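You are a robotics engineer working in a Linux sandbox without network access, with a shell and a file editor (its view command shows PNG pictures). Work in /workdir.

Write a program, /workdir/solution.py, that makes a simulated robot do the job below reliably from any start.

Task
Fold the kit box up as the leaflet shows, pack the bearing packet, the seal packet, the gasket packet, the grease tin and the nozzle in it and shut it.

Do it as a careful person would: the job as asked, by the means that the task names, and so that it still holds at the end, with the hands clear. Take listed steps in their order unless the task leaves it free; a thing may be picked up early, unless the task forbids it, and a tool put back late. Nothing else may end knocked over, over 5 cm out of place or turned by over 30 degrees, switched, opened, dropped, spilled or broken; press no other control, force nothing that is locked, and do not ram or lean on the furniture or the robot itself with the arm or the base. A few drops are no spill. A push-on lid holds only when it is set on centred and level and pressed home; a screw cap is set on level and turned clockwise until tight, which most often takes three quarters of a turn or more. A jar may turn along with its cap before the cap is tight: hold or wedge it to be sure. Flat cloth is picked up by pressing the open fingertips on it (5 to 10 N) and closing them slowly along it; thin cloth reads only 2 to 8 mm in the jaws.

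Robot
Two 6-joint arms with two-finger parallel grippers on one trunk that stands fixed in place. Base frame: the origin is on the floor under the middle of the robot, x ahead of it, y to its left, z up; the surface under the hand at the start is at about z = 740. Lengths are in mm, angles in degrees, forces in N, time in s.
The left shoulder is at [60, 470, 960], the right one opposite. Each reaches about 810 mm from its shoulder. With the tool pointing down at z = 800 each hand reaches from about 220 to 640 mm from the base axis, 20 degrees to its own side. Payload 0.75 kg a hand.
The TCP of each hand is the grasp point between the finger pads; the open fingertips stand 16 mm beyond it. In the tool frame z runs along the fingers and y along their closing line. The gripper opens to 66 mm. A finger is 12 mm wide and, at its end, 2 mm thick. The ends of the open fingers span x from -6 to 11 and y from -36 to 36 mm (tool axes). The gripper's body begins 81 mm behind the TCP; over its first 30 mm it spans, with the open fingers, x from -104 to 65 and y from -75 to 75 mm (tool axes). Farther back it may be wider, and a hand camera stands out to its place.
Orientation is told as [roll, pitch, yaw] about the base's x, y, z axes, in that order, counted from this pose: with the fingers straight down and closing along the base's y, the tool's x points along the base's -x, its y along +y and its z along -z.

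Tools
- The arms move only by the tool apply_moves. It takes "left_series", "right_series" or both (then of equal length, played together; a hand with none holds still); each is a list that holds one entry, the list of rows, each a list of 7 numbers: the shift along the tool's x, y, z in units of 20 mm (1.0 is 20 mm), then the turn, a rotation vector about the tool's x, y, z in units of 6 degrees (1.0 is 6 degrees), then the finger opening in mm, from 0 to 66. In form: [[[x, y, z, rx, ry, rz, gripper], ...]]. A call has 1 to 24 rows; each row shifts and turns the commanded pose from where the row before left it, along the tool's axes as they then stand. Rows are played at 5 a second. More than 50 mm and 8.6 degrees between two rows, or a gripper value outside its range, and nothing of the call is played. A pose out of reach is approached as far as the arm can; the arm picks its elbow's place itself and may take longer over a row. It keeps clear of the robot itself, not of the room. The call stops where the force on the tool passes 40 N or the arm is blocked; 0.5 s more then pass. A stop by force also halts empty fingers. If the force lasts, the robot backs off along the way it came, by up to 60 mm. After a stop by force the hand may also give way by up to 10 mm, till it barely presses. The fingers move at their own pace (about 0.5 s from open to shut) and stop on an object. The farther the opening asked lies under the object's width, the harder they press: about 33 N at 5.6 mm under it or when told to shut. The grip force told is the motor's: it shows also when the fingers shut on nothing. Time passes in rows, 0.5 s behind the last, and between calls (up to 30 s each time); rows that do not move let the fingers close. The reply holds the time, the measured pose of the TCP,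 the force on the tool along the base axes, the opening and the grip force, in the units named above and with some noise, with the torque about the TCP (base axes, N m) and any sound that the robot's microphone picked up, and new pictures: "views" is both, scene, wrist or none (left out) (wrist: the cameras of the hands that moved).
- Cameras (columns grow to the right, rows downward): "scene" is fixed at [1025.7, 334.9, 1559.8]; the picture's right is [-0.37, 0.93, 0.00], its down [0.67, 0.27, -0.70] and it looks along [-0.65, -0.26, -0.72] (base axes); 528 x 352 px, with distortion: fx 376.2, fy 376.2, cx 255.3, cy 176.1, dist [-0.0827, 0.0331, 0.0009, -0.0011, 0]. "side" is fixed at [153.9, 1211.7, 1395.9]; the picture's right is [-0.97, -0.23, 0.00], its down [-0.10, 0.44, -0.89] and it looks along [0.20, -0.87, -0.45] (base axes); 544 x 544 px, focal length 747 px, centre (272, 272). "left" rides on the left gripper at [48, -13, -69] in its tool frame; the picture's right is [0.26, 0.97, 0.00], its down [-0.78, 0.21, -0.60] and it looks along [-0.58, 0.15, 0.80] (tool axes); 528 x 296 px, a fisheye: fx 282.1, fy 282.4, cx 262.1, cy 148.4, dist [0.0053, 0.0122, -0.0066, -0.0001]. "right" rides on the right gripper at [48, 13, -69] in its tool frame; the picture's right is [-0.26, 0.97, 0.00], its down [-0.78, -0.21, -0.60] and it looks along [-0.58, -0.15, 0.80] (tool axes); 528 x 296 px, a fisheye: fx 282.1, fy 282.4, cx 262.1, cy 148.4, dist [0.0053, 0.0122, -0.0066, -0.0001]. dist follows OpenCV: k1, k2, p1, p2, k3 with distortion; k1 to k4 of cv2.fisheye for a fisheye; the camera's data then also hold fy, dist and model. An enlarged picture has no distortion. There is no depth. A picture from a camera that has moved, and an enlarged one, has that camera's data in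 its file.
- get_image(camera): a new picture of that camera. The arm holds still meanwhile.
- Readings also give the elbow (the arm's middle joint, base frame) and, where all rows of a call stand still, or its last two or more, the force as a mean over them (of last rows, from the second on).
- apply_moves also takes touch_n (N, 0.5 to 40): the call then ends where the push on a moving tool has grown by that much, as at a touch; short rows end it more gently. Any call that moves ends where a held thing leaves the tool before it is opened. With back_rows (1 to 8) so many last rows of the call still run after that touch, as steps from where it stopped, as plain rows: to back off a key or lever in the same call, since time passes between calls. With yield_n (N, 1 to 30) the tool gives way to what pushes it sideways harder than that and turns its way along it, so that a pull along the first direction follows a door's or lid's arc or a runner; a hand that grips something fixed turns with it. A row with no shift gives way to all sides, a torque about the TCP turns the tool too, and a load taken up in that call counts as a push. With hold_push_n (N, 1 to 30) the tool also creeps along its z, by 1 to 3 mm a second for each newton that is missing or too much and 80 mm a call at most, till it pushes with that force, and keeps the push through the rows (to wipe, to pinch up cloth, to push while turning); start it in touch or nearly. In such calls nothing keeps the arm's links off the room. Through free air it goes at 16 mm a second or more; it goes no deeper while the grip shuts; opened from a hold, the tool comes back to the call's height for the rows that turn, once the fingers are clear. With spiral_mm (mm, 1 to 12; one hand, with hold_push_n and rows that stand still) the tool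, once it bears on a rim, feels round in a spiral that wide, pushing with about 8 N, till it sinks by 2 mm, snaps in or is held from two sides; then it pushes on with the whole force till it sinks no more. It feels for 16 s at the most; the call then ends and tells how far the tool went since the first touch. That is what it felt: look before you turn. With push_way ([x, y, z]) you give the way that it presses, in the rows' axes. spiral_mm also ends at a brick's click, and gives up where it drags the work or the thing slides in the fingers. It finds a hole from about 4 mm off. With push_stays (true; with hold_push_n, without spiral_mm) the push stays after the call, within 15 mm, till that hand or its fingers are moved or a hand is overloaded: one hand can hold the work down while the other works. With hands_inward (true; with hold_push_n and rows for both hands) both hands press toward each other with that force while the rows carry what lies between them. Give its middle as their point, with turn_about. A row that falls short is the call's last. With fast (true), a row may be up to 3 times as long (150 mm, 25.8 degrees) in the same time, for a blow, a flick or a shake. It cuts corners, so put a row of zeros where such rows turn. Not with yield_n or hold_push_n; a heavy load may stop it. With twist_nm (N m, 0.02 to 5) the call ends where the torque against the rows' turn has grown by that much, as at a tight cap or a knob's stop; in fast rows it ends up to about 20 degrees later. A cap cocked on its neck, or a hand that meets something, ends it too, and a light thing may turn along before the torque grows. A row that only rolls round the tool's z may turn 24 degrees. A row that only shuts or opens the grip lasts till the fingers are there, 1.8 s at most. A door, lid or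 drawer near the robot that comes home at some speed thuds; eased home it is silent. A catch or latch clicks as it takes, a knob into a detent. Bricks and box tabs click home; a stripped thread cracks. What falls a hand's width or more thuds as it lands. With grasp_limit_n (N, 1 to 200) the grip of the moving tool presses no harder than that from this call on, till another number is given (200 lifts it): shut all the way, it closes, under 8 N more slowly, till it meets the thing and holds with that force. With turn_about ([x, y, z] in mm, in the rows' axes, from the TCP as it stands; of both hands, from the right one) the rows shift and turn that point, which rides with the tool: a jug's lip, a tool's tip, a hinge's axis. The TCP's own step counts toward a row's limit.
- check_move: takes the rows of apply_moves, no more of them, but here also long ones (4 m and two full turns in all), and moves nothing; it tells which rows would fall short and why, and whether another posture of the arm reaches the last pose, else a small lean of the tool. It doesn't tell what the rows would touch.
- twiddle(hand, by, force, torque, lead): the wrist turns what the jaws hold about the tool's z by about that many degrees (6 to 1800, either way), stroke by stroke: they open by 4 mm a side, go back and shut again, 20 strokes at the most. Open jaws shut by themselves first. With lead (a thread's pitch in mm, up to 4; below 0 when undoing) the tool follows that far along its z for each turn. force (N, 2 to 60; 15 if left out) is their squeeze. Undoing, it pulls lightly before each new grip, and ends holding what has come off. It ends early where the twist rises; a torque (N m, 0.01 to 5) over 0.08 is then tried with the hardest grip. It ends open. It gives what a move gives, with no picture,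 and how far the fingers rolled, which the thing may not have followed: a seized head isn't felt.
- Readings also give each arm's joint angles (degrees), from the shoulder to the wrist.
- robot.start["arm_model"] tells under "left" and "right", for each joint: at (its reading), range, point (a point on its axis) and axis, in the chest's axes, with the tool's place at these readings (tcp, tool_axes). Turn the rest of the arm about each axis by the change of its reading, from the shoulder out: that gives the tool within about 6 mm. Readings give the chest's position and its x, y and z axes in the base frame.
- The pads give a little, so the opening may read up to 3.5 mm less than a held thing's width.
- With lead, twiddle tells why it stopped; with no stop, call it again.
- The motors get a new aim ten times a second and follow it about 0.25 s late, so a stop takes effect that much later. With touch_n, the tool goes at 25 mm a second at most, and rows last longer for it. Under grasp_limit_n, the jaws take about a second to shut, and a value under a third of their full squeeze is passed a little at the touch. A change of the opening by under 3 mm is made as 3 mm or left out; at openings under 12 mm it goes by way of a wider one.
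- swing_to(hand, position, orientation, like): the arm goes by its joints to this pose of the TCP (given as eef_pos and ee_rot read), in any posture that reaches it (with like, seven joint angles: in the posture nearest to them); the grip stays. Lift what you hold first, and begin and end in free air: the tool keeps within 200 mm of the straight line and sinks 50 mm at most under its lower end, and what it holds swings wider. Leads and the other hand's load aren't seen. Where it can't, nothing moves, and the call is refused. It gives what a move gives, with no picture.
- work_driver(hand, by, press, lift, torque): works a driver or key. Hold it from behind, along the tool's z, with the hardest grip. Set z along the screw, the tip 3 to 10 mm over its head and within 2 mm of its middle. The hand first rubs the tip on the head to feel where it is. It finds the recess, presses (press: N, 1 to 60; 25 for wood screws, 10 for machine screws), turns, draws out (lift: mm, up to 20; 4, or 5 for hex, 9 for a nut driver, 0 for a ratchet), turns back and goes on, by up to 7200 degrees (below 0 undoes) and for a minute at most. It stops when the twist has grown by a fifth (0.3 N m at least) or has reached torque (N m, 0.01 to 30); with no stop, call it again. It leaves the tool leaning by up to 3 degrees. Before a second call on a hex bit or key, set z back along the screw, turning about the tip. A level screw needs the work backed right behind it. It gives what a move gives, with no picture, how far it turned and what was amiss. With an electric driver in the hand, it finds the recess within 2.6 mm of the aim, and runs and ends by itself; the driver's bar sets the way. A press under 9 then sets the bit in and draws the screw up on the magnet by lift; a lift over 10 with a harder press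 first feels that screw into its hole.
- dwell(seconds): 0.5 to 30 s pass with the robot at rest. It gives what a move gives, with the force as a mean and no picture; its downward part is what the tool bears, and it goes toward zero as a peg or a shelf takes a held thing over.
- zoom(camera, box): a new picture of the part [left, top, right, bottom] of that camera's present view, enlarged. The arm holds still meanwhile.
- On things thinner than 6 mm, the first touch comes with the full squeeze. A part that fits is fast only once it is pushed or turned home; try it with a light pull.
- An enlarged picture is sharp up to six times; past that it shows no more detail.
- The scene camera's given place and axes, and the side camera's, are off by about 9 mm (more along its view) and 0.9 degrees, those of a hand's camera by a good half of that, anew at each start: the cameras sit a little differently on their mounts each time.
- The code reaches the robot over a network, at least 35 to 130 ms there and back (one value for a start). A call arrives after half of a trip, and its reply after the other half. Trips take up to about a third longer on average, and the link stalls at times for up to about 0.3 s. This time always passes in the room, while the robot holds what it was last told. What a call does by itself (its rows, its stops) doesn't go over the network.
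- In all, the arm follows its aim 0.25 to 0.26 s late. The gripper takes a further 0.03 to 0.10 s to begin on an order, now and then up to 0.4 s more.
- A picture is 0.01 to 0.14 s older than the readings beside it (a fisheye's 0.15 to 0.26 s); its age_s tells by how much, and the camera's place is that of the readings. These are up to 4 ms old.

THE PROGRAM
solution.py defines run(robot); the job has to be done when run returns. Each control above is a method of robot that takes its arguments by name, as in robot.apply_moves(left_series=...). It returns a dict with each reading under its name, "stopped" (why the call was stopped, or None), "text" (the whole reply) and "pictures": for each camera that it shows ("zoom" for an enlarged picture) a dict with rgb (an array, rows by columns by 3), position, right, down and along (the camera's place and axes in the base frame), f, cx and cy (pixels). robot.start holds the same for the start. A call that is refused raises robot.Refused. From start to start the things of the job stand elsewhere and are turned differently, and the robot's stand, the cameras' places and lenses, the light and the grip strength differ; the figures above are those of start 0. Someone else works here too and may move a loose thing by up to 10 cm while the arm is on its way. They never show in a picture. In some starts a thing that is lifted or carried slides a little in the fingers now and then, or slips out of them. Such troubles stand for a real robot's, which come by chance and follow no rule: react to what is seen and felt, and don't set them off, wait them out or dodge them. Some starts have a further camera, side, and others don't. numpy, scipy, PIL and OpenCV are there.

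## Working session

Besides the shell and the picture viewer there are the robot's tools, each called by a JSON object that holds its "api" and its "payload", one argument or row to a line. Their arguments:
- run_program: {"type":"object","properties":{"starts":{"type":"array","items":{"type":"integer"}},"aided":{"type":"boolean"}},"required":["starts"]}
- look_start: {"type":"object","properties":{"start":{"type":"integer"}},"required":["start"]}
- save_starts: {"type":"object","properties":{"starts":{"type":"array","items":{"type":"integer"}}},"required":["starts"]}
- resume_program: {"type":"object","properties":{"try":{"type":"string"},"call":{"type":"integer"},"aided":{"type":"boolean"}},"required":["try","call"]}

Start 0 reads:
t: 0.0
left_eef_pos: [388.8, 315.0, 988.0]
left_ee_rot: [0.4, 1.1, -0.1]
left_wrist_force: [-0.4, -0.7, 0.8]
left_ft_torque: [0.02, -0.03, 0.03]
left_width: 65.9
left_gripper_force: 0.0
left_joint angles: [25.2, 3.1, 0.0, 100.1, 0.1, 78.0, 25.0]
left_elbow: [128.0, 438.1, 1256.0]
right_eef_pos: [349.0, -37.6, 967.6]
right_ee_rot: [-1.1, 0.8, 0.6]
right_wrist_force: [0.9, 0.7, 0.3]
right_ft_torque: [0.05, 0.0, 0.0]
right_width: 65.9
right_gripper_force: 0.2
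right_joint angles: [56.2, 36.1, 0.0, 54.0, 0.1, 91.3, 55.6]
right_elbow: [184.9, -282.9, 1167.1]
chest position: [-0.0, -0.0, 959.8]
chest axes: [[1.0, 0.0004, 0.0], [-0.0004, 1.0, 0.0], [0.0, 0.0, 1.0]]
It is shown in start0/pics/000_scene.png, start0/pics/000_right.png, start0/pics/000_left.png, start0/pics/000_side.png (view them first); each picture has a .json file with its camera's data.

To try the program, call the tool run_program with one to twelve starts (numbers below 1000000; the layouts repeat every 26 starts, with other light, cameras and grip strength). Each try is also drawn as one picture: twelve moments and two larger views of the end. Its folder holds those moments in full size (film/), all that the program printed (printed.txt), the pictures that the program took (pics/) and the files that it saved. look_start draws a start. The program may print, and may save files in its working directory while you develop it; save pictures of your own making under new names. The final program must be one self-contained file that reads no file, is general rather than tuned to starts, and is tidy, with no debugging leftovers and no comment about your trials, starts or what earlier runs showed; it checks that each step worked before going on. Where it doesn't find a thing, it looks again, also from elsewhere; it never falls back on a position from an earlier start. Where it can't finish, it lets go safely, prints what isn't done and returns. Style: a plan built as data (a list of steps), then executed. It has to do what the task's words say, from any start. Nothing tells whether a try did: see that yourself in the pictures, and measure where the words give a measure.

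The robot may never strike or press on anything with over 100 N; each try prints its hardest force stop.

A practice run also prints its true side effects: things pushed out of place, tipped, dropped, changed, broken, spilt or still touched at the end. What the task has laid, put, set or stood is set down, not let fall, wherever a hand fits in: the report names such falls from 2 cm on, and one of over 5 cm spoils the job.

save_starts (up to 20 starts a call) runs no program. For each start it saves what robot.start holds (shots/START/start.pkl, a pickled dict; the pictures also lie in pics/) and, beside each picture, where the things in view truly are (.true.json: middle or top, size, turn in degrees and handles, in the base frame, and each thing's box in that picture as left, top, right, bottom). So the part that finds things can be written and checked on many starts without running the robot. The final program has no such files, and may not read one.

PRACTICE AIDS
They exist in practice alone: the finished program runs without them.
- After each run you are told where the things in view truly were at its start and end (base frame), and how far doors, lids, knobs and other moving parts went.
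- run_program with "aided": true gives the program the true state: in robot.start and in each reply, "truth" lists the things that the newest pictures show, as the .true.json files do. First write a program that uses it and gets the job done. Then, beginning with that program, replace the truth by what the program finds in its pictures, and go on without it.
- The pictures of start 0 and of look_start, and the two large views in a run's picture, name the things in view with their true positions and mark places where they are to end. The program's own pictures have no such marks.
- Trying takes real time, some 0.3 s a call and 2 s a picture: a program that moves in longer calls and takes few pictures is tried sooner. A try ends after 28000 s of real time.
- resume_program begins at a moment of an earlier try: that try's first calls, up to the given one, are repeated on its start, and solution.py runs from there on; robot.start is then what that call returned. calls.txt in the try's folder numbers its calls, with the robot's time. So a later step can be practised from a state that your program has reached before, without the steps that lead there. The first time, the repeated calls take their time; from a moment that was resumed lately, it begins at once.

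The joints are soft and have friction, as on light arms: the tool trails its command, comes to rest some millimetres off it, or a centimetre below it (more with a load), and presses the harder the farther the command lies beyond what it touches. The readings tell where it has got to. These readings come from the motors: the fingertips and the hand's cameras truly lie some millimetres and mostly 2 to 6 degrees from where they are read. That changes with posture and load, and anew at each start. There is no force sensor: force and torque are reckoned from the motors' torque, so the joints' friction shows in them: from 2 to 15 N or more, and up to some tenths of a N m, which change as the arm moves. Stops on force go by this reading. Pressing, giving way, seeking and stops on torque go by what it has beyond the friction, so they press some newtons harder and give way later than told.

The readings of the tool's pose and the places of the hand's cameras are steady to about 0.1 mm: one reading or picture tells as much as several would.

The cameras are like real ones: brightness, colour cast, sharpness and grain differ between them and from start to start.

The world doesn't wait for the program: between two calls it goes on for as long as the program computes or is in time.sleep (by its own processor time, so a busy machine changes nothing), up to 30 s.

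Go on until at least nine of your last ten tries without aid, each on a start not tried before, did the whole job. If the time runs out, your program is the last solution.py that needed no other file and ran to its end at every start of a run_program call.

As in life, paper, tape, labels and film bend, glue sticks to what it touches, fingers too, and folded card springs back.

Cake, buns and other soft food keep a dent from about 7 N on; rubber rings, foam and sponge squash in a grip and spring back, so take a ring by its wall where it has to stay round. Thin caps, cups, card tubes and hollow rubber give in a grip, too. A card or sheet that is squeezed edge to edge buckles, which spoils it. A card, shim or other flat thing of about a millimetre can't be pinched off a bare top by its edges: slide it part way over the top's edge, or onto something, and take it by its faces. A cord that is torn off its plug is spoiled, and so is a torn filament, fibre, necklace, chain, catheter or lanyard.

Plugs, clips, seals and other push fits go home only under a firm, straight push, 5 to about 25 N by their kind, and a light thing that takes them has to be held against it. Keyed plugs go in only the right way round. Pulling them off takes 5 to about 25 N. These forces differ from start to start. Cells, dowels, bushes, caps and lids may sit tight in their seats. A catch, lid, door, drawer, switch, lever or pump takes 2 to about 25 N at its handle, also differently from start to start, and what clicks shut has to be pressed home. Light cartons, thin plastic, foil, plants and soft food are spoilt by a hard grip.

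```bash
cd /workdir; ls -laR . | head -50; nproc; free -g; python3 -c "import sys, numpy, scipy, cv2; print(sys.version, numpy.__version__, scipy.__version__, cv2.__version__)"; for f in start0/pics/*.json; do echo $f; cat $f; echo; done
```

```text
.:
total 16
drwxr-xr-x  4 agent agent 4096 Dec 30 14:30 .
drwxr-xr-x 22 root  root  4096 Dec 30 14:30 ..
drwxr-xr-x  2 agent agent 4096 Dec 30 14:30 pics
drwxr-xr-x  3 agent agent 4096 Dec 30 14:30 start0

./pics:
total 8
drwxr-xr-x 2 agent agent 4096 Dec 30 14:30 .
drwxr-xr-x 4 agent agent 4096 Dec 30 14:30 ..

./start0:
total 12
drwxr-xr-x 3 agent agent 4096 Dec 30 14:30 .
drwxr-xr-x 4 agent agent 4096 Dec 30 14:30 ..
drwxr-xr-x 2 agent agent 4096 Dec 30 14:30 pics

./start0/pics:
total 1260
drwxr-xr-x 2 agent agent   4096 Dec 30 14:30 .
drwxr-xr-x 3 agent agent   4096 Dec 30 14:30 ..
-rw-r--r-- 1 agent agent    271 Jan  1  1970 000_left.json
-rw-r--r-- 1 agent agent 258836 Jan  1  1970 000_left.png
-rw-r--r-- 1 agent agent    272 Jan  1  1970 000_right.json
-rw-r--r-- 1 agent agent 262556 Jan  1  1970 000_right.png
-rw-r--r-- 1 agent agent    276 Jan  1  1970 000_scene.json
-rw-r--r-- 1 agent agent 306743 Jan  1  1970 000_scene.png
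-rw-r--r-- 1 agent agent    195 Jan  1  1970 000_side.json
-rw-r--r-- 1 agent agent 429112 Jan  1  1970 000_side.png
2
               total        used        free      shared  buff/cache   available
Mem:               3           0           3           0           0           3
Swap:              0           0           0
3.13.15 (main, Aug  5 2026, 12:25:43) [GCC 15.3.0] 2.3.5 1.16.1 4.12.0
start0/pics/000_left.json
{"position": [341.7, 302.4, 1058.3], "right": [-0.254, 0.9671, 0.0127], "down": [0.788, 0.1993, 0.5827], "along": [0.5609, 0.1581, -0.8127], "f": 282.1, "cx": 262.1, "cy": 148.4, "fy": 282.4, "dist": [0.0053, 0.0122, -0.0066, -0.0001], "model": "fisheye", "age_s": 0.222}
start0/pics/000_right.json
{"position": [302.5, -24.6, 1036.4], "right": [0.2461, 0.969, -0.0213], "down": [0.787, -0.1869, 0.588], "along": [0.5658, -0.1615, -0.8086], "f": 282.1, "cx": 262.1, "cy": 148.4, "fy": 282.4, "dist": [0.0053, 0.0122, -0.0066, -0.0001], "model": "fisheye", "age_s": 0.237}
start0/pics/000_scene.json
{"position": [1025.7, 334.9, 1559.8], "right": [-0.3711, 0.9286, 0.0], "down": [0.6666, 0.2664, -0.6961], "along": [-0.6464, -0.2583, -0.7179], "f": 376.2, "cx": 255.3, "cy": 176.1, "fy": 376.2, "dist": [-0.0827, 0.0331, 0.0009, -0.0011, 0], "model": "radial", "age_s": 0.067}
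start0/pics/000_side.json
{"position": [153.9, 1211.7, 1395.9], "right": [-0.9737, -0.2278, 0.0], "down": [-0.103, 0.4401, -0.892], "along": [0.2032, -0.8686, -0.452], "f": 747.3, "cx": 272.0, "cy": 272.0, "age_s": 0.111}
```

View /workdir/start0/pics/000_scene.png

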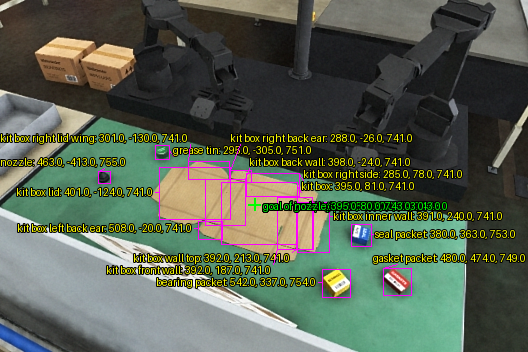

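View /workdir/start0/pics/000_right.png

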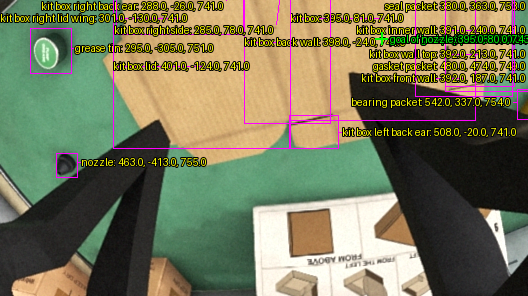

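View /workdir/start0/pics/000_left.png

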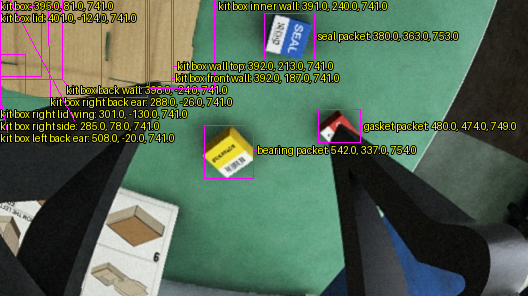

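View /workdir/start0/pics/000_side.png

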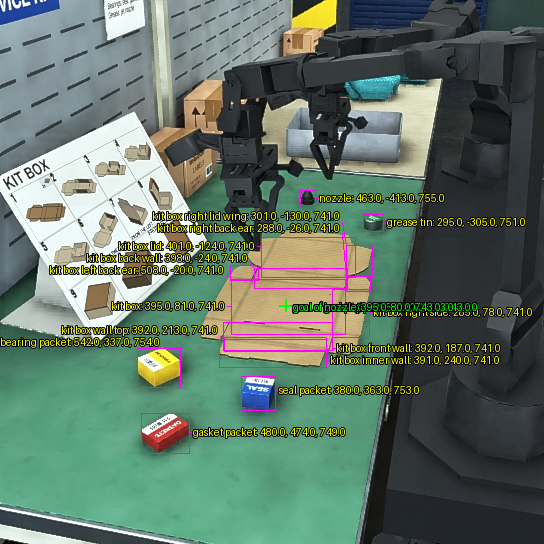

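{"api": "save_starts", "payload": {
  "starts": [0,1,2,3,4,5,6,7,8,9,10,11,12]
}}

```text
shots/0: start.pkl, pics/000_scene.true.json, pics/000_right.true.json, pics/000_left.true.json, pics/000_side.true.json
shots/1: start.pkl, pics/000_scene.true.json, pics/000_right.true.json, pics/000_left.true.json, pics/000_side.true.json
shots/2: start.pkl, pics/000_scene.true.json, pics/000_right.true.json, pics/000_left.true.json, pics/000_side.true.json
shots/3: start.pkl, pics/000_scene.true.json, pics/000_right.true.json, pics/000_left.true.json, pics/000_side.true.json
shots/4: start.pkl, pics/000_scene.true.json, pics/000_right.true.json, pics/000_left.true.json, pics/000_side.true.json
shots/5: start.pkl, pics/000_scene.true.json, pics/000_right.true.json, pics/000_left.true.json, pics/000_side.true.json
shots/6: start.pkl, pics/000_scene.true.json, pics/000_right.true.json, pics/000_left.true.json, pics/000_side.true.json
shots/7: start.pkl, pics/000_scene.true.json, pics/000_right.true.json, pics/000_left.true.json, pics/000_side.true.json
shots/8: start.pkl, pics/000_scene.true.json, pics/000_right.true.json, pics/000_left.true.json, pics/000_side.true.json
shots/9: start.pkl, pics/000_scene.true.json, pics/000_right.true.json, pics/000_left.true.json, pics/000_side.true.json
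shots/10: start.pkl, pics/000_scene.true.json, pics/000_right.true.json, pics/000_left.true.json, pics/000_side.true.json
shots/11: start.pkl, pics/000_scene.true.json, pics/000_right.true.json, pics/000_left.true.json, pics/000_side.true.json
shots/12: start.pkl, pics/000_scene.true.json, pics/000_right.true.json, pics/000_left.true.json, pics/000_side.true.json
```

```bash
cd /workdir; ls -R shots/0; cat shots/0/pics/000_scene.true.json; echo; python3 -c "
import pickle
d=pickle.load(open('shots/0/start.pkl','rb'))
for k,v in d.items():
    if k=='pictures':
        for kk,vv in v.items(): print(kk,{a:(b.shape if hasattr(b,'shape') else b) for a,b in vv.items()})
    else: print(k,':',v)
"
```

```text
shots/0:
pics
start.pkl

shots/0/pics:
000_left.json
000_left.png
000_left.true.json
000_right.json
000_right.png
000_right.true.json
000_scene.json
000_scene.png
000_scene.true.json
000_side.json
000_side.png
000_side.true.json
{"time_s": 0.0, "things": [{"name": "kit box", "centre": [395.0, 81.0, 741.0], "size": [173.0, 163.0, 3.0], "yaw": -178.0, "tilt": 0, "foot_top_z": [740.0, 743.0], "box": [221, 182, 297, 244]}, {"name": "bearing packet", "centre": [542.0, 337.0, 754.0], "size": [46.0, 46.0, 28.0], "yaw": 144.0, "tilt": 0, "foot_top_z": [740.0, 768.0], "box": [322, 269, 350, 297]}, {"name": "kit box inside", "top": [395.0, 80.0, 743.0], "size": [146.0, 126.0], "yaw": -178.0}, {"name": "seal packet", "centre": [380.0, 363.0, 753.0], "size": [40.0, 40.0, 26.0], "yaw": 2.0, "tilt": 0, "foot_top_z": [740.0, 766.0], "box": [351, 224, 371, 246]}, {"name": "gasket packet", "centre": [480.0, 474.0, 749.0], "size": [52.0, 36.0, 18.0], "yaw": 61.0, "tilt": 0, "foot_top_z": [740.0, 758.0], "box": [383, 268, 411, 295]}, {"name": "grease tin", "centre": [295.0, -305.0, 751.0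], "size": [43.0, 43.0, 22.0], "yaw": -36.0, "tilt": 0, "foot_top_z": [740.0, 762.0], "box": [155, 145, 169, 159]}, {"name": "nozzle", "centre": [463.0, -413.0, 755.0], "size": [34.0, 34.0, 30.0], "yaw": -95.0, "tilt": 0, "foot_top_z": [740.0, 770.0], "box": [98, 171, 110, 183]}, {"name": "kit box back wall", "centre": [398.0, -24.0, 741.0], "moves": "turns", "axis": [-1.0, -0.03, 0.0], "pivot": [398.0, 0.0, 741.0], "now": -0.0, "shut_open": [90.0, 0.0], "box": [205, 179, 245, 225]}, {"name": "kit box right back ear", "centre": [288.0, -26.0, 741.0], "handles": [[293.0, -46.0, 741.0]], "moves": "turns", "axis": [-1.0, -0.03, 0.0], "pivot": [287.0, 0.0, 741.0], "now": 0.0, "shut_open": [90.0, 0.0], "box": [230, 170, 251, 182]}, {"name": "kit box lid", "centre": [401.0, -124.0, 741.0], "moves": "turns", "axis": [-1.0, -0.03, 0.0], "pivot": [399.0, -47.0, 741.0], "now": 0.0, "shut_open": [90.0, 0.0], "box": [159, 167, 230, 219]}, {"name": "kit box right lid wing", "centre": [301.0, -130.0, 741.0], "handles": [[289.0, -141.0, 741.0]], "moves": "turns", "axis": [-0.03, 1.0, 0.0], "pivot": [319.0, -126.0, 741.0], "now": 0.0, "shut_open": [90.0, 0.0], "box": [188, 161, 229, 179]}, {"name": "kit box inner wall", "centre": [391.0, 240.0, 741.0], "handles": [[390.0, 255.0, 741.0]], "moves": "turns", "axis": [1.0, 0.03, 0.0], "pivot": [391.0, 217.0, 741.0], "now": 0.0, "shut_open": [90.0, 0.0], "box": [297, 202, 329, 252]}, {"name": "kit box right side", "centre": [285.0, 78.0, 741.0], "moves": "turns", "axis": [-0.03, 1.0, 0.0], "pivot": [309.0, 79.0, 741.0], "now": 0.0, "shut_open": [90.0, 0.0], "box": [246, 173, 299, 196]}, {"name": "kit box wall top", "centre": [392.0, 213.0, 741.0], "moves": "turns", "axis": [1.0, 0.03, 0.0], "pivot": [392.0, 210.0, 741.0], "now": -0.0, "shut_open":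 [90.0, 0.0], "box": [296, 202, 313, 249]}, {"name": "kit box left back ear", "centre": [508.0, -20.0, 741.0], "handles": [[499.0, -40.0, 741.0]], "moves": "turns", "axis": [-1.0, -0.03, 0.0], "pivot": [508.0, 6.0, 741.0], "now": 0.0, "shut_open": [90.0, 0.0], "box": [198, 221, 222, 239]}, {"name": "kit box front wall", "centre": [392.0, 187.0, 741.0], "moves": "turns", "axis": [1.0, 0.03, 0.0], "pivot": [393.0, 163.0, 741.0], "now": -0.0, "shut_open": [90.0, 0.0], "box": [277, 197, 312, 249]}]}
stopped : None
text : t: 0.0
left_eef_pos: [388.8, 315.0, 988.0]
left_ee_rot: [0.4, 1.1, -0.1]
left_wrist_force: [-0.4, -0.7, 0.8]
left_ft_torque: [0.02, -0.03, 0.03]
left_width: 65.9
left_gripper_force: 0.0
left_joint angles: [25.2, 3.1, 0.0, 100.1, 0.1, 78.0, 25.0]
left_elbow: [128.0, 438.1, 1256.0]
right_eef_pos: [349.0, -37.6, 967.6]
right_ee_rot: [-1.1, 0.8, 0.6]
right_wrist_force: [0.9, 0.7, 0.3]
right_ft_torque: [0.05, 0.0, 0.0]
right_width: 65.9
right_gripper_force: 0.2
right_joint angles: [56.2, 36.1, 0.0, 54.0, 0.1, 91.3, 55.6]
right_elbow: [184.9, -282.9, 1167.1]
chest position: [-0.0, -0.0, 959.8]
chest axes: [[1.0, 0.0004, 0.0], [-0.0004, 1.0, 0.0], [0.0, 0.0, 1.0]]
t : 0.0
left_eef_pos : [388.8, 315.0, 988.0]
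left_ee_rot : [0.4, 1.1, -0.1]
left_wrist_force : [-0.4, -0.7, 0.8]
left_ft_torque : [0.02, -0.03, 0.03]
left_width : 65.9
left_gripper_force : 0.0
left_joint angles : [25.2, 3.1, 0.0, 100.1, 0.1, 78.0, 25.0]
left_elbow : [128.0, 438.1, 1256.0]
right_eef_pos : [349.0, -37.6, 967.6]
right_ee_rot : [-1.1, 0.8, 0.6]
right_wrist_force : [0.9, 0.7, 0.3]
right_ft_torque : [0.05, 0.0, 0.0]
right_width : 65.9
right_gripper_force : 0.2
right_joint angles : [56.2, 36.1, 0.0, 54.0, 0.1, 91.3, 55.6]
right_elbow : [184.9, -282.9, 1167.1]
chest position : [-0.0, -0.0, 959.8]
chest axes : [[1.0, 0.0004, 0.0], [-0.0004, 1.0, 0.0], [0.0, 0.0, 1.0]]
scene {'position': (3,), 'right': (3,), 'down': (3,), 'along': (3,), 'f': 376.2, 'cx': 255.3, 'cy': 176.1, 'fy': 376.2, 'dist': (5,), 'model': 'radial', 'age_s': 0.067, 'rgb': (352, 528, 3)}
right {'position': (3,), 'right': (3,), 'down': (3,), 'along': (3,), 'f': 282.1, 'cx': 262.1, 'cy': 148.4, 'fy': 282.4, 'dist': (4,), 'model': 'fisheye', 'age_s': 0.237, 'rgb': (296, 528, 3)}
left {'position': (3,), 'right': (3,), 'down': (3,), 'along': (3,), 'f': 282.1, 'cx': 262.1, 'cy': 148.4, 'fy': 282.4, 'dist': (4,), 'model': 'fisheye', 'age_s': 0.222, 'rgb': (296, 528, 3)}
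side {'position': (3,), 'right': (3,), 'down': (3,), 'along': (3,), 'f': 747.3, 'cx': 272.0, 'cy': 272.0, 'age_s': 0.111, 'rgb': (544, 544, 3)}
arm_model : {'left': {'at': [25.23, 3.07, 0.0, 100.14, 0.11, 77.98, 25.01], 'range': [[-175.0, 175.0], [-104.0, 70.0], [0.0, 0.0], [2.0, 178.0], [-175.0, 175.0], [-105.0, 126.0], [-175.0, 175.0]], 'point': [[60.0, 470.0, -48.0], [60.0, 470.0, 0.0], [60.0, 470.0, 0.0], [128.3, 437.8, 296.4], [304.5, 354.8, 250.7], [392.5, 313.3, 227.8], [390.5, 314.1, 123.1]], 'axis': [[0.0, 0.0, -1.0], [0.4262, 0.9046, 0.0], [0.0, 0.0, 0.0], [0.4262, 0.9046, 0.0], [-0.8807, 0.415, 0.2285], [0.4258, 0.9048, -0.0019], [0.0196, -0.0071, 0.9998]], 'slides': [False, False, False, False, False, False, False], 'tcp': [388.7, 314.7, 28.1], 'tool_axes': [[-0.9998, 0.0026, 0.0188], [0.0027, 1.0, 0.0071], [-0.0188, 0.0071, -0.9998]]}, 'right': {'at': [56.2, 36.06, 0.0, 53.98, 0.11, 91.35, 55.6], 'range': [[-175.0, 175.0], [-104.0, 70.0], [0.0, 0.0], [2.0, 178.0], [-175.0, 175.0], [-105.0, 126.0], [-175.0, 175.0]], 'point': [[60.0, -470.0, -48.1], [60.0, -470.0, 0.0], [60.0, -470.0, 0.0], [185.0, -283.3, 207.5], [296.3, -117.1, 207.3], [351.9, -34.0, 207.3], [350.3, -36.0, 102.6]], 'axis': [[0.0, 0.0, 1.0], [-0.831, 0.5563, 0.0], [0.0, 0.0, 0.0], [-0.831, 0.5563, 0.0], [0.5563, 0.831, -0.0006], [-0.831, 0.5563, 0.0019], [-0.015, -0.019, -0.9997]], 'slides': [False, False, False, False, False, False, False], 'tcp': [349.0, -37.8, 7.6], 'tool_axes': [[-0.9999, -0.0095, 0.0144], [-0.0097, 0.9998, -0.0188], [-0.0142, -0.019, -0.9997]]}}
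```

{"api": "save_starts", "payload": {
  "starts": [13,14,15,16,17,18,19,20,21,22,23,24,25]
}}

```text
shots/13: start.pkl, pics/000_scene.true.json, pics/000_right.true.json, pics/000_left.true.json, pics/000_side.true.json
shots/14: start.pkl, pics/000_scene.true.json, pics/000_right.true.json, pics/000_left.true.json, pics/000_side.true.json
shots/15: start.pkl, pics/000_scene.true.json, pics/000_right.true.json, pics/000_left.true.json, pics/000_side.true.json
shots/16: start.pkl, pics/000_scene.true.json, pics/000_right.true.json, pics/000_left.true.json, pics/000_side.true.json
shots/17: start.pkl, pics/000_scene.true.json, pics/000_right.true.json, pics/000_left.true.json, pics/000_side.true.json
shots/18: start.pkl, pics/000_scene.true.json, pics/000_right.true.json, pics/000_left.true.json, pics/000_side.true.json
shots/19: start.pkl, pics/000_scene.true.json, pics/000_right.true.json, pics/000_left.true.json, pics/000_side.true.json
shots/20: start.pkl, pics/000_scene.true.json, pics/000_right.true.json, pics/000_left.true.json, pics/000_side.true.json
shots/21: start.pkl, pics/000_scene.true.json, pics/000_right.true.json, pics/000_left.true.json, pics/000_side.true.json
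shots/22: start.pkl, pics/000_scene.true.json, pics/000_right.true.json, pics/000_left.true.json, pics/000_side.true.json
shots/23: start.pkl, pics/000_scene.true.json, pics/000_right.true.json, pics/000_left.true.json, pics/000_side.true.json
shots/24: start.pkl, pics/000_scene.true.json, pics/000_right.true.json, pics/000_left.true.json, pics/000_side.true.json
shots/25: start.pkl, pics/000_scene.true.json, pics/000_right.true.json, pics/000_left.true.json, pics/000_side.true.json
```

```bash
cd /workdir; mkdir -p tmp; cat > tmp/ov.py <<'E'
import json,pickle,glob,numpy as np,cv2
ims=[]
for s in range(26):
    th={}
    for f in glob.glob(f'shots/{s}/pics/*.true.json'):
        for t in json.load(open(f))['things']: th[t['name']]=t
    d=pickle.load(open(f'shots/{s}/start.pkl','rb'))
    print(s,list(d['pictures']),d['left_eef_pos'],d['right_eef_pos'], d['chest position'], d['pictures']['scene']['position'].round(0), d['pictures']['scene']['f'])
    for n in ['kit box','kit box inside','bearing packet','seal packet','gasket packet','grease tin','nozzle']:
        t=th.get(n)
        if t: print('    ',n,t.get('centre',t.get('top')),t['size'],t['yaw'])
    print('    ', [n for n in th if not n.startswith('kit box') and n not in ['bearing packet','seal packet','gasket packet','grease tin','nozzle']])
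    im=d['pictures']['scene']['rgb'].copy()
    cv2.putText(im,str(s),(5,25),0,1,(255,0,0),2)
    ims.append(im)
for k in range(3):
    sub=ims[k*9:k*9+9]
    while len(sub)<9: sub.append(sub[0]*0)
    cv2.imwrite(f'tmp/ov{k}.png',np.vstack([np.hstack(sub[i*3:i*3+3]) for i in range(3)])[...,::-1])
E
python3 tmp/ov.py
```

```text
0 ['scene', 'right', 'left', 'side'] [388.8, 315.0, 988.0] [349.0, -37.6, 967.6] [-0.0, -0.0, 959.8] [1026.  335. 1560.] 376.2
     kit box [395.0, 81.0, 741.0] [173.0, 163.0, 3.0] -178.0
     kit box inside [395.0, 80.0, 743.0] [146.0, 126.0] -178.0
     bearing packet [542.0, 337.0, 754.0] [46.0, 46.0, 28.0] 144.0
     seal packet [380.0, 363.0, 753.0] [40.0, 40.0, 26.0] 2.0
     gasket packet [480.0, 474.0, 749.0] [52.0, 36.0, 18.0] 61.0
     grease tin [295.0, -305.0, 751.0] [43.0, 43.0, 22.0] -36.0
     nozzle [463.0, -413.0, 755.0] [34.0, 34.0, 30.0] -95.0
     []
1 ['scene', 'right', 'left', 'side'] [343.2, 285.8, 1064.9] [276.9, -82.2, 1053.9] [0.0, -0.1, 960.0] [ 377.  607. 1630.] 352.5
     kit box [414.0, 128.0, 741.0] [173.0, 163.0, 3.0] -156.0
     kit box inside [414.0, 127.0, 743.0] [146.0, 126.0] -156.0
     bearing packet [665.0, 352.0, 754.0] [46.0, 46.0, 28.0] -160.0
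     seal packet [365.0, 356.0, 753.0] [40.0, 40.0, 26.0] -67.0
     gasket packet [541.0, 308.0, 749.0] [52.0, 36.0, 18.0] -144.0
     grease tin [656.0, -299.0, 751.0] [43.0, 43.0, 22.0] -83.0
     nozzle [434.0, -235.0, 755.0] [34.0, 34.0, 30.0] -120.0
     []
2 ['scene', 'right', 'left', 'side'] [399.3, 258.1, 1048.3] [281.4, -62.5, 1026.0] [-0.1, 0.1, 960.0] [ 201. -957. 1614.] 450.9
     kit box [395.0, 45.0, 741.0] [173.0, 163.0, 3.0] -156.0
     kit box inside [396.0, 44.0, 743.0] [146.0, 126.0] -156.0
     bearing packet [448.0, 333.0, 754.0] [46.0, 46.0, 28.0] 103.0
     seal packet [535.0, 347.0, 753.0] [40.0, 40.0, 26.0] -6.0
     gasket packet [323.0, 309.0, 749.0] [52.0, 36.0, 18.0] -157.0
     grease tin [635.0, -231.0, 751.0] [43.0, 43.0, 22.0] -159.0
     nozzle [328.0, -231.0, 755.0] [34.0, 34.0, 30.0] 135.0
     []
3 ['scene', 'right', 'left', 'side'] [375.6, 240.6, 990.6] [273.0, -94.3, 1063.2] [-0.1, 0.0, 959.9] [ 199. -759. 1447.] 342.4
     kit box [424.0, 19.0, 741.0] [173.0, 163.0, 3.0] -178.0
     kit box inside [424.0, 18.0, 743.0] [146.0, 126.0] -178.0
     bearing packet [369.0, 285.0, 754.0] [46.0, 46.0, 28.0] 129.0
     seal packet [592.0, 396.0, 753.0] [40.0, 40.0, 26.0] -67.0
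     gasket packet [522.0, 373.0, 749.0] [52.0, 36.0, 18.0] -116.0
     grease tin [415.0, -393.0, 751.0] [43.0, 43.0, 22.0] -133.0
     nozzle [500.0, -419.0, 755.0] [34.0, 34.0, 30.0] 162.0
     []
4 ['scene', 'right', 'left', 'side'] [418.0, 366.0, 1040.5] [348.3, -48.4, 1030.8] [0.1, 0.0, 959.9] [ 363.  842. 1404.] 405.0
     kit box [395.0, 112.0, 741.0] [173.0, 163.0, 3.0] 149.0
     kit box inside [394.0, 110.0, 743.0] [146.0, 126.0] 149.0
     bearing packet [508.0, 351.0, 754.0] [46.0, 46.0, 28.0] -82.0
     seal packet [455.0, 434.0, 753.0] [40.0, 40.0, 26.0] -51.0
     gasket packet [272.0, 361.0, 749.0] [52.0, 36.0, 18.0] 143.0
     grease tin [447.0, -289.0, 751.0] [43.0, 43.0, 22.0] -39.0
     nozzle [287.0, -249.0, 755.0] [34.0, 34.0, 30.0] 161.0
     []
5 ['scene', 'right', 'left', 'side'] [415.9, 229.3, 981.3] [283.5, -53.1, 1062.8] [0.1, -0.1, 959.9] [ 318. -616. 1408.] 340.7
     kit box [472.0, 83.0, 741.0] [173.0, 163.0, 3.0] -176.0
     kit box inside [473.0, 81.0, 743.0] [146.0, 126.0] -176.0
     bearing packet [448.0, 432.0, 754.0] [46.0, 46.0, 28.0] 118.0
     seal packet [708.0, 240.0, 753.0] [40.0, 40.0, 26.0] -50.0
     gasket packet [370.0, 349.0, 749.0] [52.0, 36.0, 18.0] -18.0
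     grease tin [381.0, -286.0, 751.0] [43.0, 43.0, 22.0] -176.0
     nozzle [606.0, -236.0, 755.0] [34.0, 34.0, 30.0] -124.0
     []
6 ['scene', 'right', 'left', 'side'] [358.7, 213.8, 1001.6] [283.1, -53.1, 1051.5] [0.1, -0.0, 960.1] [  -29. -1175.  1989.] 450.9
     kit box [417.0, 29.0, 741.0] [173.0, 163.0, 3.0] -178.0
     kit box inside [417.0, 27.0, 743.0] [146.0, 126.0] -178.0
     bearing packet [303.0, 379.0, 754.0] [46.0, 46.0, 28.0] 88.0
     seal packet [483.0, 292.0, 753.0] [40.0, 40.0, 26.0] -178.0
     gasket packet [298.0, 456.0, 749.0] [52.0, 36.0, 18.0] -98.0
     grease tin [280.0, -314.0, 751.0] [43.0, 43.0, 22.0] 73.0
     nozzle [444.0, -349.0, 755.0] [34.0, 34.0, 30.0] 8.0
     []
7 ['scene', 'right', 'left', 'side'] [361.5, 209.5, 1044.5] [276.2, -83.0, 1069.3] [-0.1, 0.1, 959.9] [ 348.  778. 1371.] 394.7
     kit box [483.0, 64.0, 741.0] [173.0, 163.0, 3.0] 154.0
     kit box inside [482.0, 62.0, 743.0] [146.0, 126.0] 154.0
     bearing packet [449.0, 368.0, 754.0] [46.0, 46.0, 28.0] 148.0
     seal packet [687.0, 334.0, 753.0] [40.0, 40.0, 26.0] -67.0
     gasket packet [559.0, 312.0, 749.0] [52.0, 36.0, 18.0] 19.0
     grease tin [576.0, -328.0, 751.0] [43.0, 43.0, 22.0] 137.0
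     nozzle [346.0, -302.0, 755.0] [34.0, 34.0, 30.0] 117.0
     []
8 ['scene', 'right', 'left', 'side'] [360.0, 212.5, 1043.0] [279.7, -69.5, 1029.9] [-0.0, -0.0, 959.9] [ 134. -703. 1884.] 450.9
     kit box [424.0, 88.0, 741.0] [173.0, 163.0, 3.0] -172.0
     kit box inside [424.0, 87.0, 743.0] [146.0, 126.0] -172.0
     bearing packet [319.0, 383.0, 754.0] [46.0, 46.0, 28.0] -29.0
     seal packet [433.0, 351.0, 753.0] [40.0, 40.0, 26.0] 106.0
     gasket packet [527.0, 358.0, 749.0] [52.0, 36.0, 18.0] 113.0
     grease tin [358.0, -279.0, 751.0] [43.0, 43.0, 22.0] 91.0
     nozzle [441.0, -342.0, 755.0] [34.0, 34.0, 30.0] -123.0
     []
9 ['scene', 'right', 'left', 'side'] [328.0, 131.6, 992.4] [371.5, -189.5, 1023.5] [-0.1, 0.0, 959.8] [  76. 1092. 1553.] 450.9
     kit box [497.0, -33.0, 741.0] [173.0, 163.0, 3.0] -177.0
     kit box inside [497.0, -35.0, 743.0] [146.0, 126.0] -177.0
     bearing packet [509.0, 336.0, 754.0] [46.0, 46.0, 28.0] 117.0
     seal packet [373.0, 320.0, 753.0] [40.0, 40.0, 26.0] 123.0
     gasket packet [474.0, 425.0, 749.0] [52.0, 36.0, 18.0] -56.0
     grease tin [565.0, -466.0, 751.0] [43.0, 43.0, 22.0] -12.0
     nozzle [446.0, -521.0, 755.0] [34.0, 34.0, 30.0] -81.0
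     []
10 ['scene', 'right', 'left', 'side'] [407.4, 307.6, 1074.0] [330.8, -122.5, 1043.5] [-0.0, -0.2, 960.2] [ 990.  240. 1502.] 371.7
     kit box [354.0, 15.0, 741.0] [173.0, 163.0, 3.0] 141.0
     kit box inside [353.0, 14.0, 743.0] [146.0, 126.0] 141.0
     bearing packet [295.0, 320.0, 754.0] [46.0, 46.0, 28.0] 11.0
     seal packet [542.0, 386.0, 753.0] [40.0, 40.0, 26.0] -61.0
     gasket packet [466.0, 311.0, 749.0] [52.0, 36.0, 18.0] -26.0
     grease tin [468.0, -243.0, 751.0] [43.0, 43.0, 22.0] 179.0
     nozzle [434.0, -328.0, 755.0] [34.0, 34.0, 30.0] 122.0
     []
11 ['scene', 'right', 'left', 'side'] [434.8, 281.9, 1001.3] [349.7, -35.4, 975.0] [-0.1, -0.1, 959.9] [ 840. -515. 1444.] 401.9
     kit box [427.0, 133.0, 741.0] [173.0, 163.0, 3.0] -164.0
     kit box inside [428.0, 132.0, 743.0] [146.0, 126.0] -164.0
     bearing packet [450.0, 354.0, 754.0] [46.0, 46.0, 28.0] 106.0
     seal packet [593.0, 314.0, 753.0] [40.0, 40.0, 26.0] -76.0
     gasket packet [666.0, 351.0, 749.0] [52.0, 36.0, 18.0] 122.0
     grease tin [291.0, -223.0, 751.0] [43.0, 43.0, 22.0] 92.0
     nozzle [391.0, -281.0, 755.0] [34.0, 34.0, 30.0] -132.0
     []
12 ['scene', 'right', 'left', 'side'] [400.3, 289.9, 1005.3] [348.1, -46.6, 982.3] [-0.0, -0.1, 960.1] [-191. -954. 1546.] 450.9
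     kit box [464.0, 75.0, 741.0] [173.0, 163.0, 3.0] 167.0
     kit box inside [464.0, 73.0, 743.0] [146.0, 126.0] 167.0
     bearing packet [339.0, 305.0, 754.0] [46.0, 46.0, 28.0] -70.0
     seal packet [342.0, 458.0, 753.0] [40.0, 40.0, 26.0] -95.0
     gasket packet [568.0, 330.0, 749.0] [52.0, 36.0, 18.0] -163.0
     grease tin [405.0, -417.0, 751.0] [43.0, 43.0, 22.0] -107.0
     nozzle [329.0, -293.0, 755.0] [34.0, 34.0, 30.0] 78.0
     []
13 ['scene', 'right', 'left', 'side'] [440.7, 323.5, 996.2] [281.6, -62.2, 1046.2] [0.0, 0.2, 960.0] [1078.   46. 1569.] 413.7
     kit box [399.0, 117.0, 741.0] [173.0, 163.0, 3.0] -159.0
     kit box inside [399.0, 115.0, 743.0] [146.0, 126.0] -159.0
     bearing packet [358.0, 362.0, 754.0] [46.0, 46.0, 28.0] 178.0
     seal packet [492.0, 478.0, 753.0] [40.0, 40.0, 26.0] 31.0
     gasket packet [659.0, 321.0, 749.0] [52.0, 36.0, 18.0] -19.0
     grease tin [343.0, -266.0, 751.0] [43.0, 43.0, 22.0] 7.0
     nozzle [409.0, -373.0, 755.0] [34.0, 34.0, 30.0] -114.0
     []
14 ['scene', 'right', 'left', 'side'] [344.7, 290.9, 1017.5] [344.6, -70.9, 962.9] [0.1, -0.0, 960.0] [  17. 1134. 1580.] 450.9
     kit box [458.0, 108.0, 741.0] [173.0, 163.0, 3.0] 151.0
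     kit box inside [457.0, 106.0, 743.0] [146.0, 126.0] 151.0
     bearing packet [498.0, 407.0, 754.0] [46.0, 46.0, 28.0] -85.0
     seal packet [609.0, 315.0, 753.0] [40.0, 40.0, 26.0] 156.0
     gasket packet [393.0, 468.0, 749.0] [52.0, 36.0, 18.0] 32.0
     grease tin [378.0, -279.0, 751.0] [43.0, 43.0, 22.0] -105.0
     nozzle [496.0, -278.0, 755.0] [34.0, 34.0, 30.0] 97.0
     []
15 ['scene', 'right', 'left', 'side'] [360.6, 211.2, 1032.4] [346.4, -62.7, 1009.2] [0.1, 0.2, 960.0] [-257. -743. 2146.] 450.9
     kit box [408.0, 25.0, 741.0] [173.0, 163.0, 3.0] -37.0
     kit box inside [409.0, 26.0, 743.0] [146.0, 126.0] -37.0
     bearing packet [299.0, 398.0, 754.0] [46.0, 46.0, 28.0] -152.0
     seal packet [346.0, 284.0, 753.0] [40.0, 40.0, 26.0] 7.0
     gasket packet [464.0, 389.0, 749.0] [52.0, 36.0, 18.0] -166.0
     grease tin [456.0, -274.0, 751.0] [43.0, 43.0, 22.0] 39.0
     nozzle [368.0, -249.0, 755.0] [34.0, 34.0, 30.0] -167.0
     []
16 ['scene', 'right', 'left', 'side'] [468.7, 323.7, 981.4] [337.0, -103.5, 1030.8] [-0.0, -0.1, 959.9] [ 246. -573. 1428.] 363.2
     kit box [444.0, 106.0, 741.0] [173.0, 163.0, 3.0] 168.0
     kit box inside [444.0, 104.0, 743.0] [146.0, 126.0] 168.0
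     bearing packet [448.0, 350.0, 754.0] [46.0, 46.0, 28.0] -176.0
     seal packet [533.0, 371.0, 753.0] [40.0, 40.0, 26.0] 99.0
     gasket packet [637.0, 247.0, 749.0] [52.0, 36.0, 18.0] 86.0
     grease tin [495.0, -290.0, 751.0] [43.0, 43.0, 22.0] 5.0
     nozzle [573.0, -237.0, 755.0] [34.0, 34.0, 30.0] -132.0
     []
17 ['scene', 'right', 'left', 'side'] [340.9, 92.4, 1023.8] [319.0, -151.3, 1056.3] [-0.1, 0.4, 960.0] [ 144. -823. 1426.] 355.6
     kit box [476.0, -178.0, 741.0] [173.0, 163.0, 3.0] -7.0
     kit box inside [476.0, -176.0, 743.0] [146.0, 126.0] -7.0
     bearing packet [448.0, 353.0, 754.0] [46.0, 46.0, 28.0] -79.0
     seal packet [646.0, 195.0, 753.0] [40.0, 40.0, 26.0] 106.0
     gasket packet [737.0, 253.0, 749.0] [52.0, 36.0, 18.0] -147.0
     grease tin [371.0, -440.0, 751.0] [43.0, 43.0, 22.0] 45.0
     nozzle [446.0, -493.0, 755.0] [34.0, 34.0, 30.0] 159.0
     []
18 ['scene', 'right', 'left', 'side'] [362.8, 207.9, 1005.7] [275.0, -89.1, 1057.2] [0.1, 0.0, 960.0] [ 429. -815. 1421.] 353.5
     kit box [389.0, 74.0, 741.0] [173.0, 163.0, 3.0] 175.0
     kit box inside [388.0, 72.0, 743.0] [146.0, 126.0] 175.0
     bearing packet [493.0, 339.0, 754.0] [46.0, 46.0, 28.0] -15.0
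     seal packet [358.0, 287.0, 753.0] [40.0, 40.0, 26.0] 75.0
     gasket packet [349.0, 404.0, 749.0] [52.0, 36.0, 18.0] -130.0
     grease tin [542.0, -396.0, 751.0] [43.0, 43.0, 22.0] -6.0
     nozzle [398.0, -307.0, 755.0] [34.0, 34.0, 30.0] -160.0
     []
19 ['scene', 'right', 'left', 'side'] [343.7, 239.2, 1073.3] [347.2, -55.7, 983.9] [-0.1, 0.0, 959.9] [-167. -426. 1874.] 450.9
     kit box [414.0, 96.0, 741.0] [173.0, 163.0, 3.0] -166.0
     kit box inside [414.0, 94.0, 743.0] [146.0, 126.0] -166.0
     bearing packet [558.0, 330.0, 754.0] [46.0, 46.0, 28.0] -121.0
     seal packet [331.0, 320.0, 753.0] [40.0, 40.0, 26.0] 53.0
     gasket packet [493.0, 421.0, 749.0] [52.0, 36.0, 18.0] -85.0
     grease tin [322.0, -245.0, 751.0] [43.0, 43.0, 22.0] -128.0
     nozzle [578.0, -301.0, 755.0] [34.0, 34.0, 30.0] -150.0
     []
20 ['scene', 'right', 'left', 'side'] [334.5, 251.7, 1058.9] [286.5, -27.0, 1061.8] [-0.0, -0.0, 960.1] [ 115.  905. 1358.] 419.3
     kit box [389.0, 91.0, 741.0] [173.0, 163.0, 3.0] -170.0
     kit box inside [389.0, 89.0, 743.0] [146.0, 126.0] -170.0
     bearing packet [332.0, 443.0, 754.0] [46.0, 46.0, 28.0] -170.0
     seal packet [441.0, 527.0, 753.0] [40.0, 40.0, 26.0] 83.0
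     gasket packet [515.0, 318.0, 749.0] [52.0, 36.0, 18.0] -88.0
     grease tin [500.0, -297.0, 751.0] [43.0, 43.0, 22.0] 159.0
     nozzle [331.0, -239.0, 755.0] [34.0, 34.0, 30.0] -1.0
     []
21 ['scene', 'right', 'left', 'side'] [392.7, 233.6, 993.3] [277.2, -80.1, 1042.0] [-0.1, 0.0, 960.3] [ 260.  725. 1391.] 349.0
     kit box [406.0, 25.0, 741.0] [173.0, 163.0, 3.0] 143.0
     kit box inside [405.0, 24.0, 743.0] [146.0, 126.0] 143.0
     bearing packet [356.0, 310.0, 754.0] [46.0, 46.0, 28.0] -100.0
     seal packet [592.0, 371.0, 753.0] [40.0, 40.0, 26.0] 72.0
     gasket packet [528.0, 269.0, 749.0] [52.0, 36.0, 18.0] 14.0
     grease tin [344.0, -320.0, 751.0] [43.0, 43.0, 22.0] 123.0
     nozzle [483.0, -403.0, 755.0] [34.0, 34.0, 30.0] -178.0
     []
22 ['scene', 'right', 'left', 'side'] [345.7, 297.2, 1051.0] [284.7, -42.3, 1067.9] [-0.1, 0.1, 960.0] [ -19. -791. 1748.] 450.9
     kit box [448.0, 67.0, 741.0] [173.0, 163.0, 3.0] -169.0
     kit box inside [449.0, 65.0, 743.0] [146.0, 126.0] -169.0
     bearing packet [353.0, 448.0, 754.0] [46.0, 46.0, 28.0] 58.0
     seal packet [424.0, 388.0, 753.0] [40.0, 40.0, 26.0] -174.0
     gasket packet [325.0, 352.0, 749.0] [52.0, 36.0, 18.0] 92.0
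     grease tin [377.0, -294.0, 751.0] [43.0, 43.0, 22.0] 174.0
     nozzle [483.0, -348.0, 755.0] [34.0, 34.0, 30.0] -120.0
     []
23 ['scene', 'right', 'left', 'side'] [364.3, 291.4, 1063.9] [348.0, -49.8, 1016.6] [-0.0, -0.0, 960.1] [ 277.  850. 1438.] 424.4
     kit box [425.0, 76.0, 741.0] [173.0, 163.0, 3.0] -177.0
     kit box inside [425.0, 74.0, 743.0] [146.0, 126.0] -177.0
     bearing packet [579.0, 450.0, 754.0] [46.0, 46.0, 28.0] 116.0
     seal packet [313.0, 428.0, 753.0] [40.0, 40.0, 26.0] 69.0
     gasket packet [511.0, 373.0, 749.0] [52.0, 36.0, 18.0] -63.0
     grease tin [365.0, -310.0, 751.0] [43.0, 43.0, 22.0] 154.0
     nozzle [512.0, -375.0, 755.0] [34.0, 34.0, 30.0] -13.0
     []
24 ['scene', 'right', 'left', 'side'] [413.7, 369.0, 980.6] [344.4, -72.1, 970.5] [-0.1, 0.1, 960.0] [ 191. -690. 1358.] 426.2
     kit box [345.0, 45.0, 741.0] [173.0, 163.0, 3.0] 156.0
     kit box inside [345.0, 43.0, 743.0] [146.0, 126.0] 156.0
     bearing packet [283.0, 408.0, 754.0] [46.0, 46.0, 28.0] -10.0
     seal packet [368.0, 389.0, 753.0] [40.0, 40.0, 26.0] -48.0
     gasket packet [482.0, 331.0, 749.0] [52.0, 36.0, 18.0] 25.0
     grease tin [336.0, -327.0, 751.0] [43.0, 43.0, 22.0] -10.0
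     nozzle [459.0, -208.0, 755.0] [34.0, 34.0, 30.0] 45.0
     []
25 ['scene', 'right', 'left', 'side'] [372.1, 188.6, 997.2] [332.4, -119.1, 1051.4] [0.1, 0.2, 960.1] [  -59. -1177.  1584.] 450.9
     kit box [468.0, -27.0, 741.0] [173.0, 163.0, 3.0] -168.0
     kit box inside [468.0, -28.0, 743.0] [146.0, 126.0] -168.0
     bearing packet [588.0, 370.0, 754.0] [46.0, 46.0, 28.0] -141.0
     seal packet [657.0, 276.0, 753.0] [40.0, 40.0, 26.0] 48.0
     gasket packet [475.0, 310.0, 749.0] [52.0, 36.0, 18.0] 113.0
     grease tin [488.0, -467.0, 751.0] [43.0, 43.0, 22.0] -60.0
     nozzle [305.0, -510.0, 755.0] [34.0, 34.0, 30.0] 40.0
     []
```

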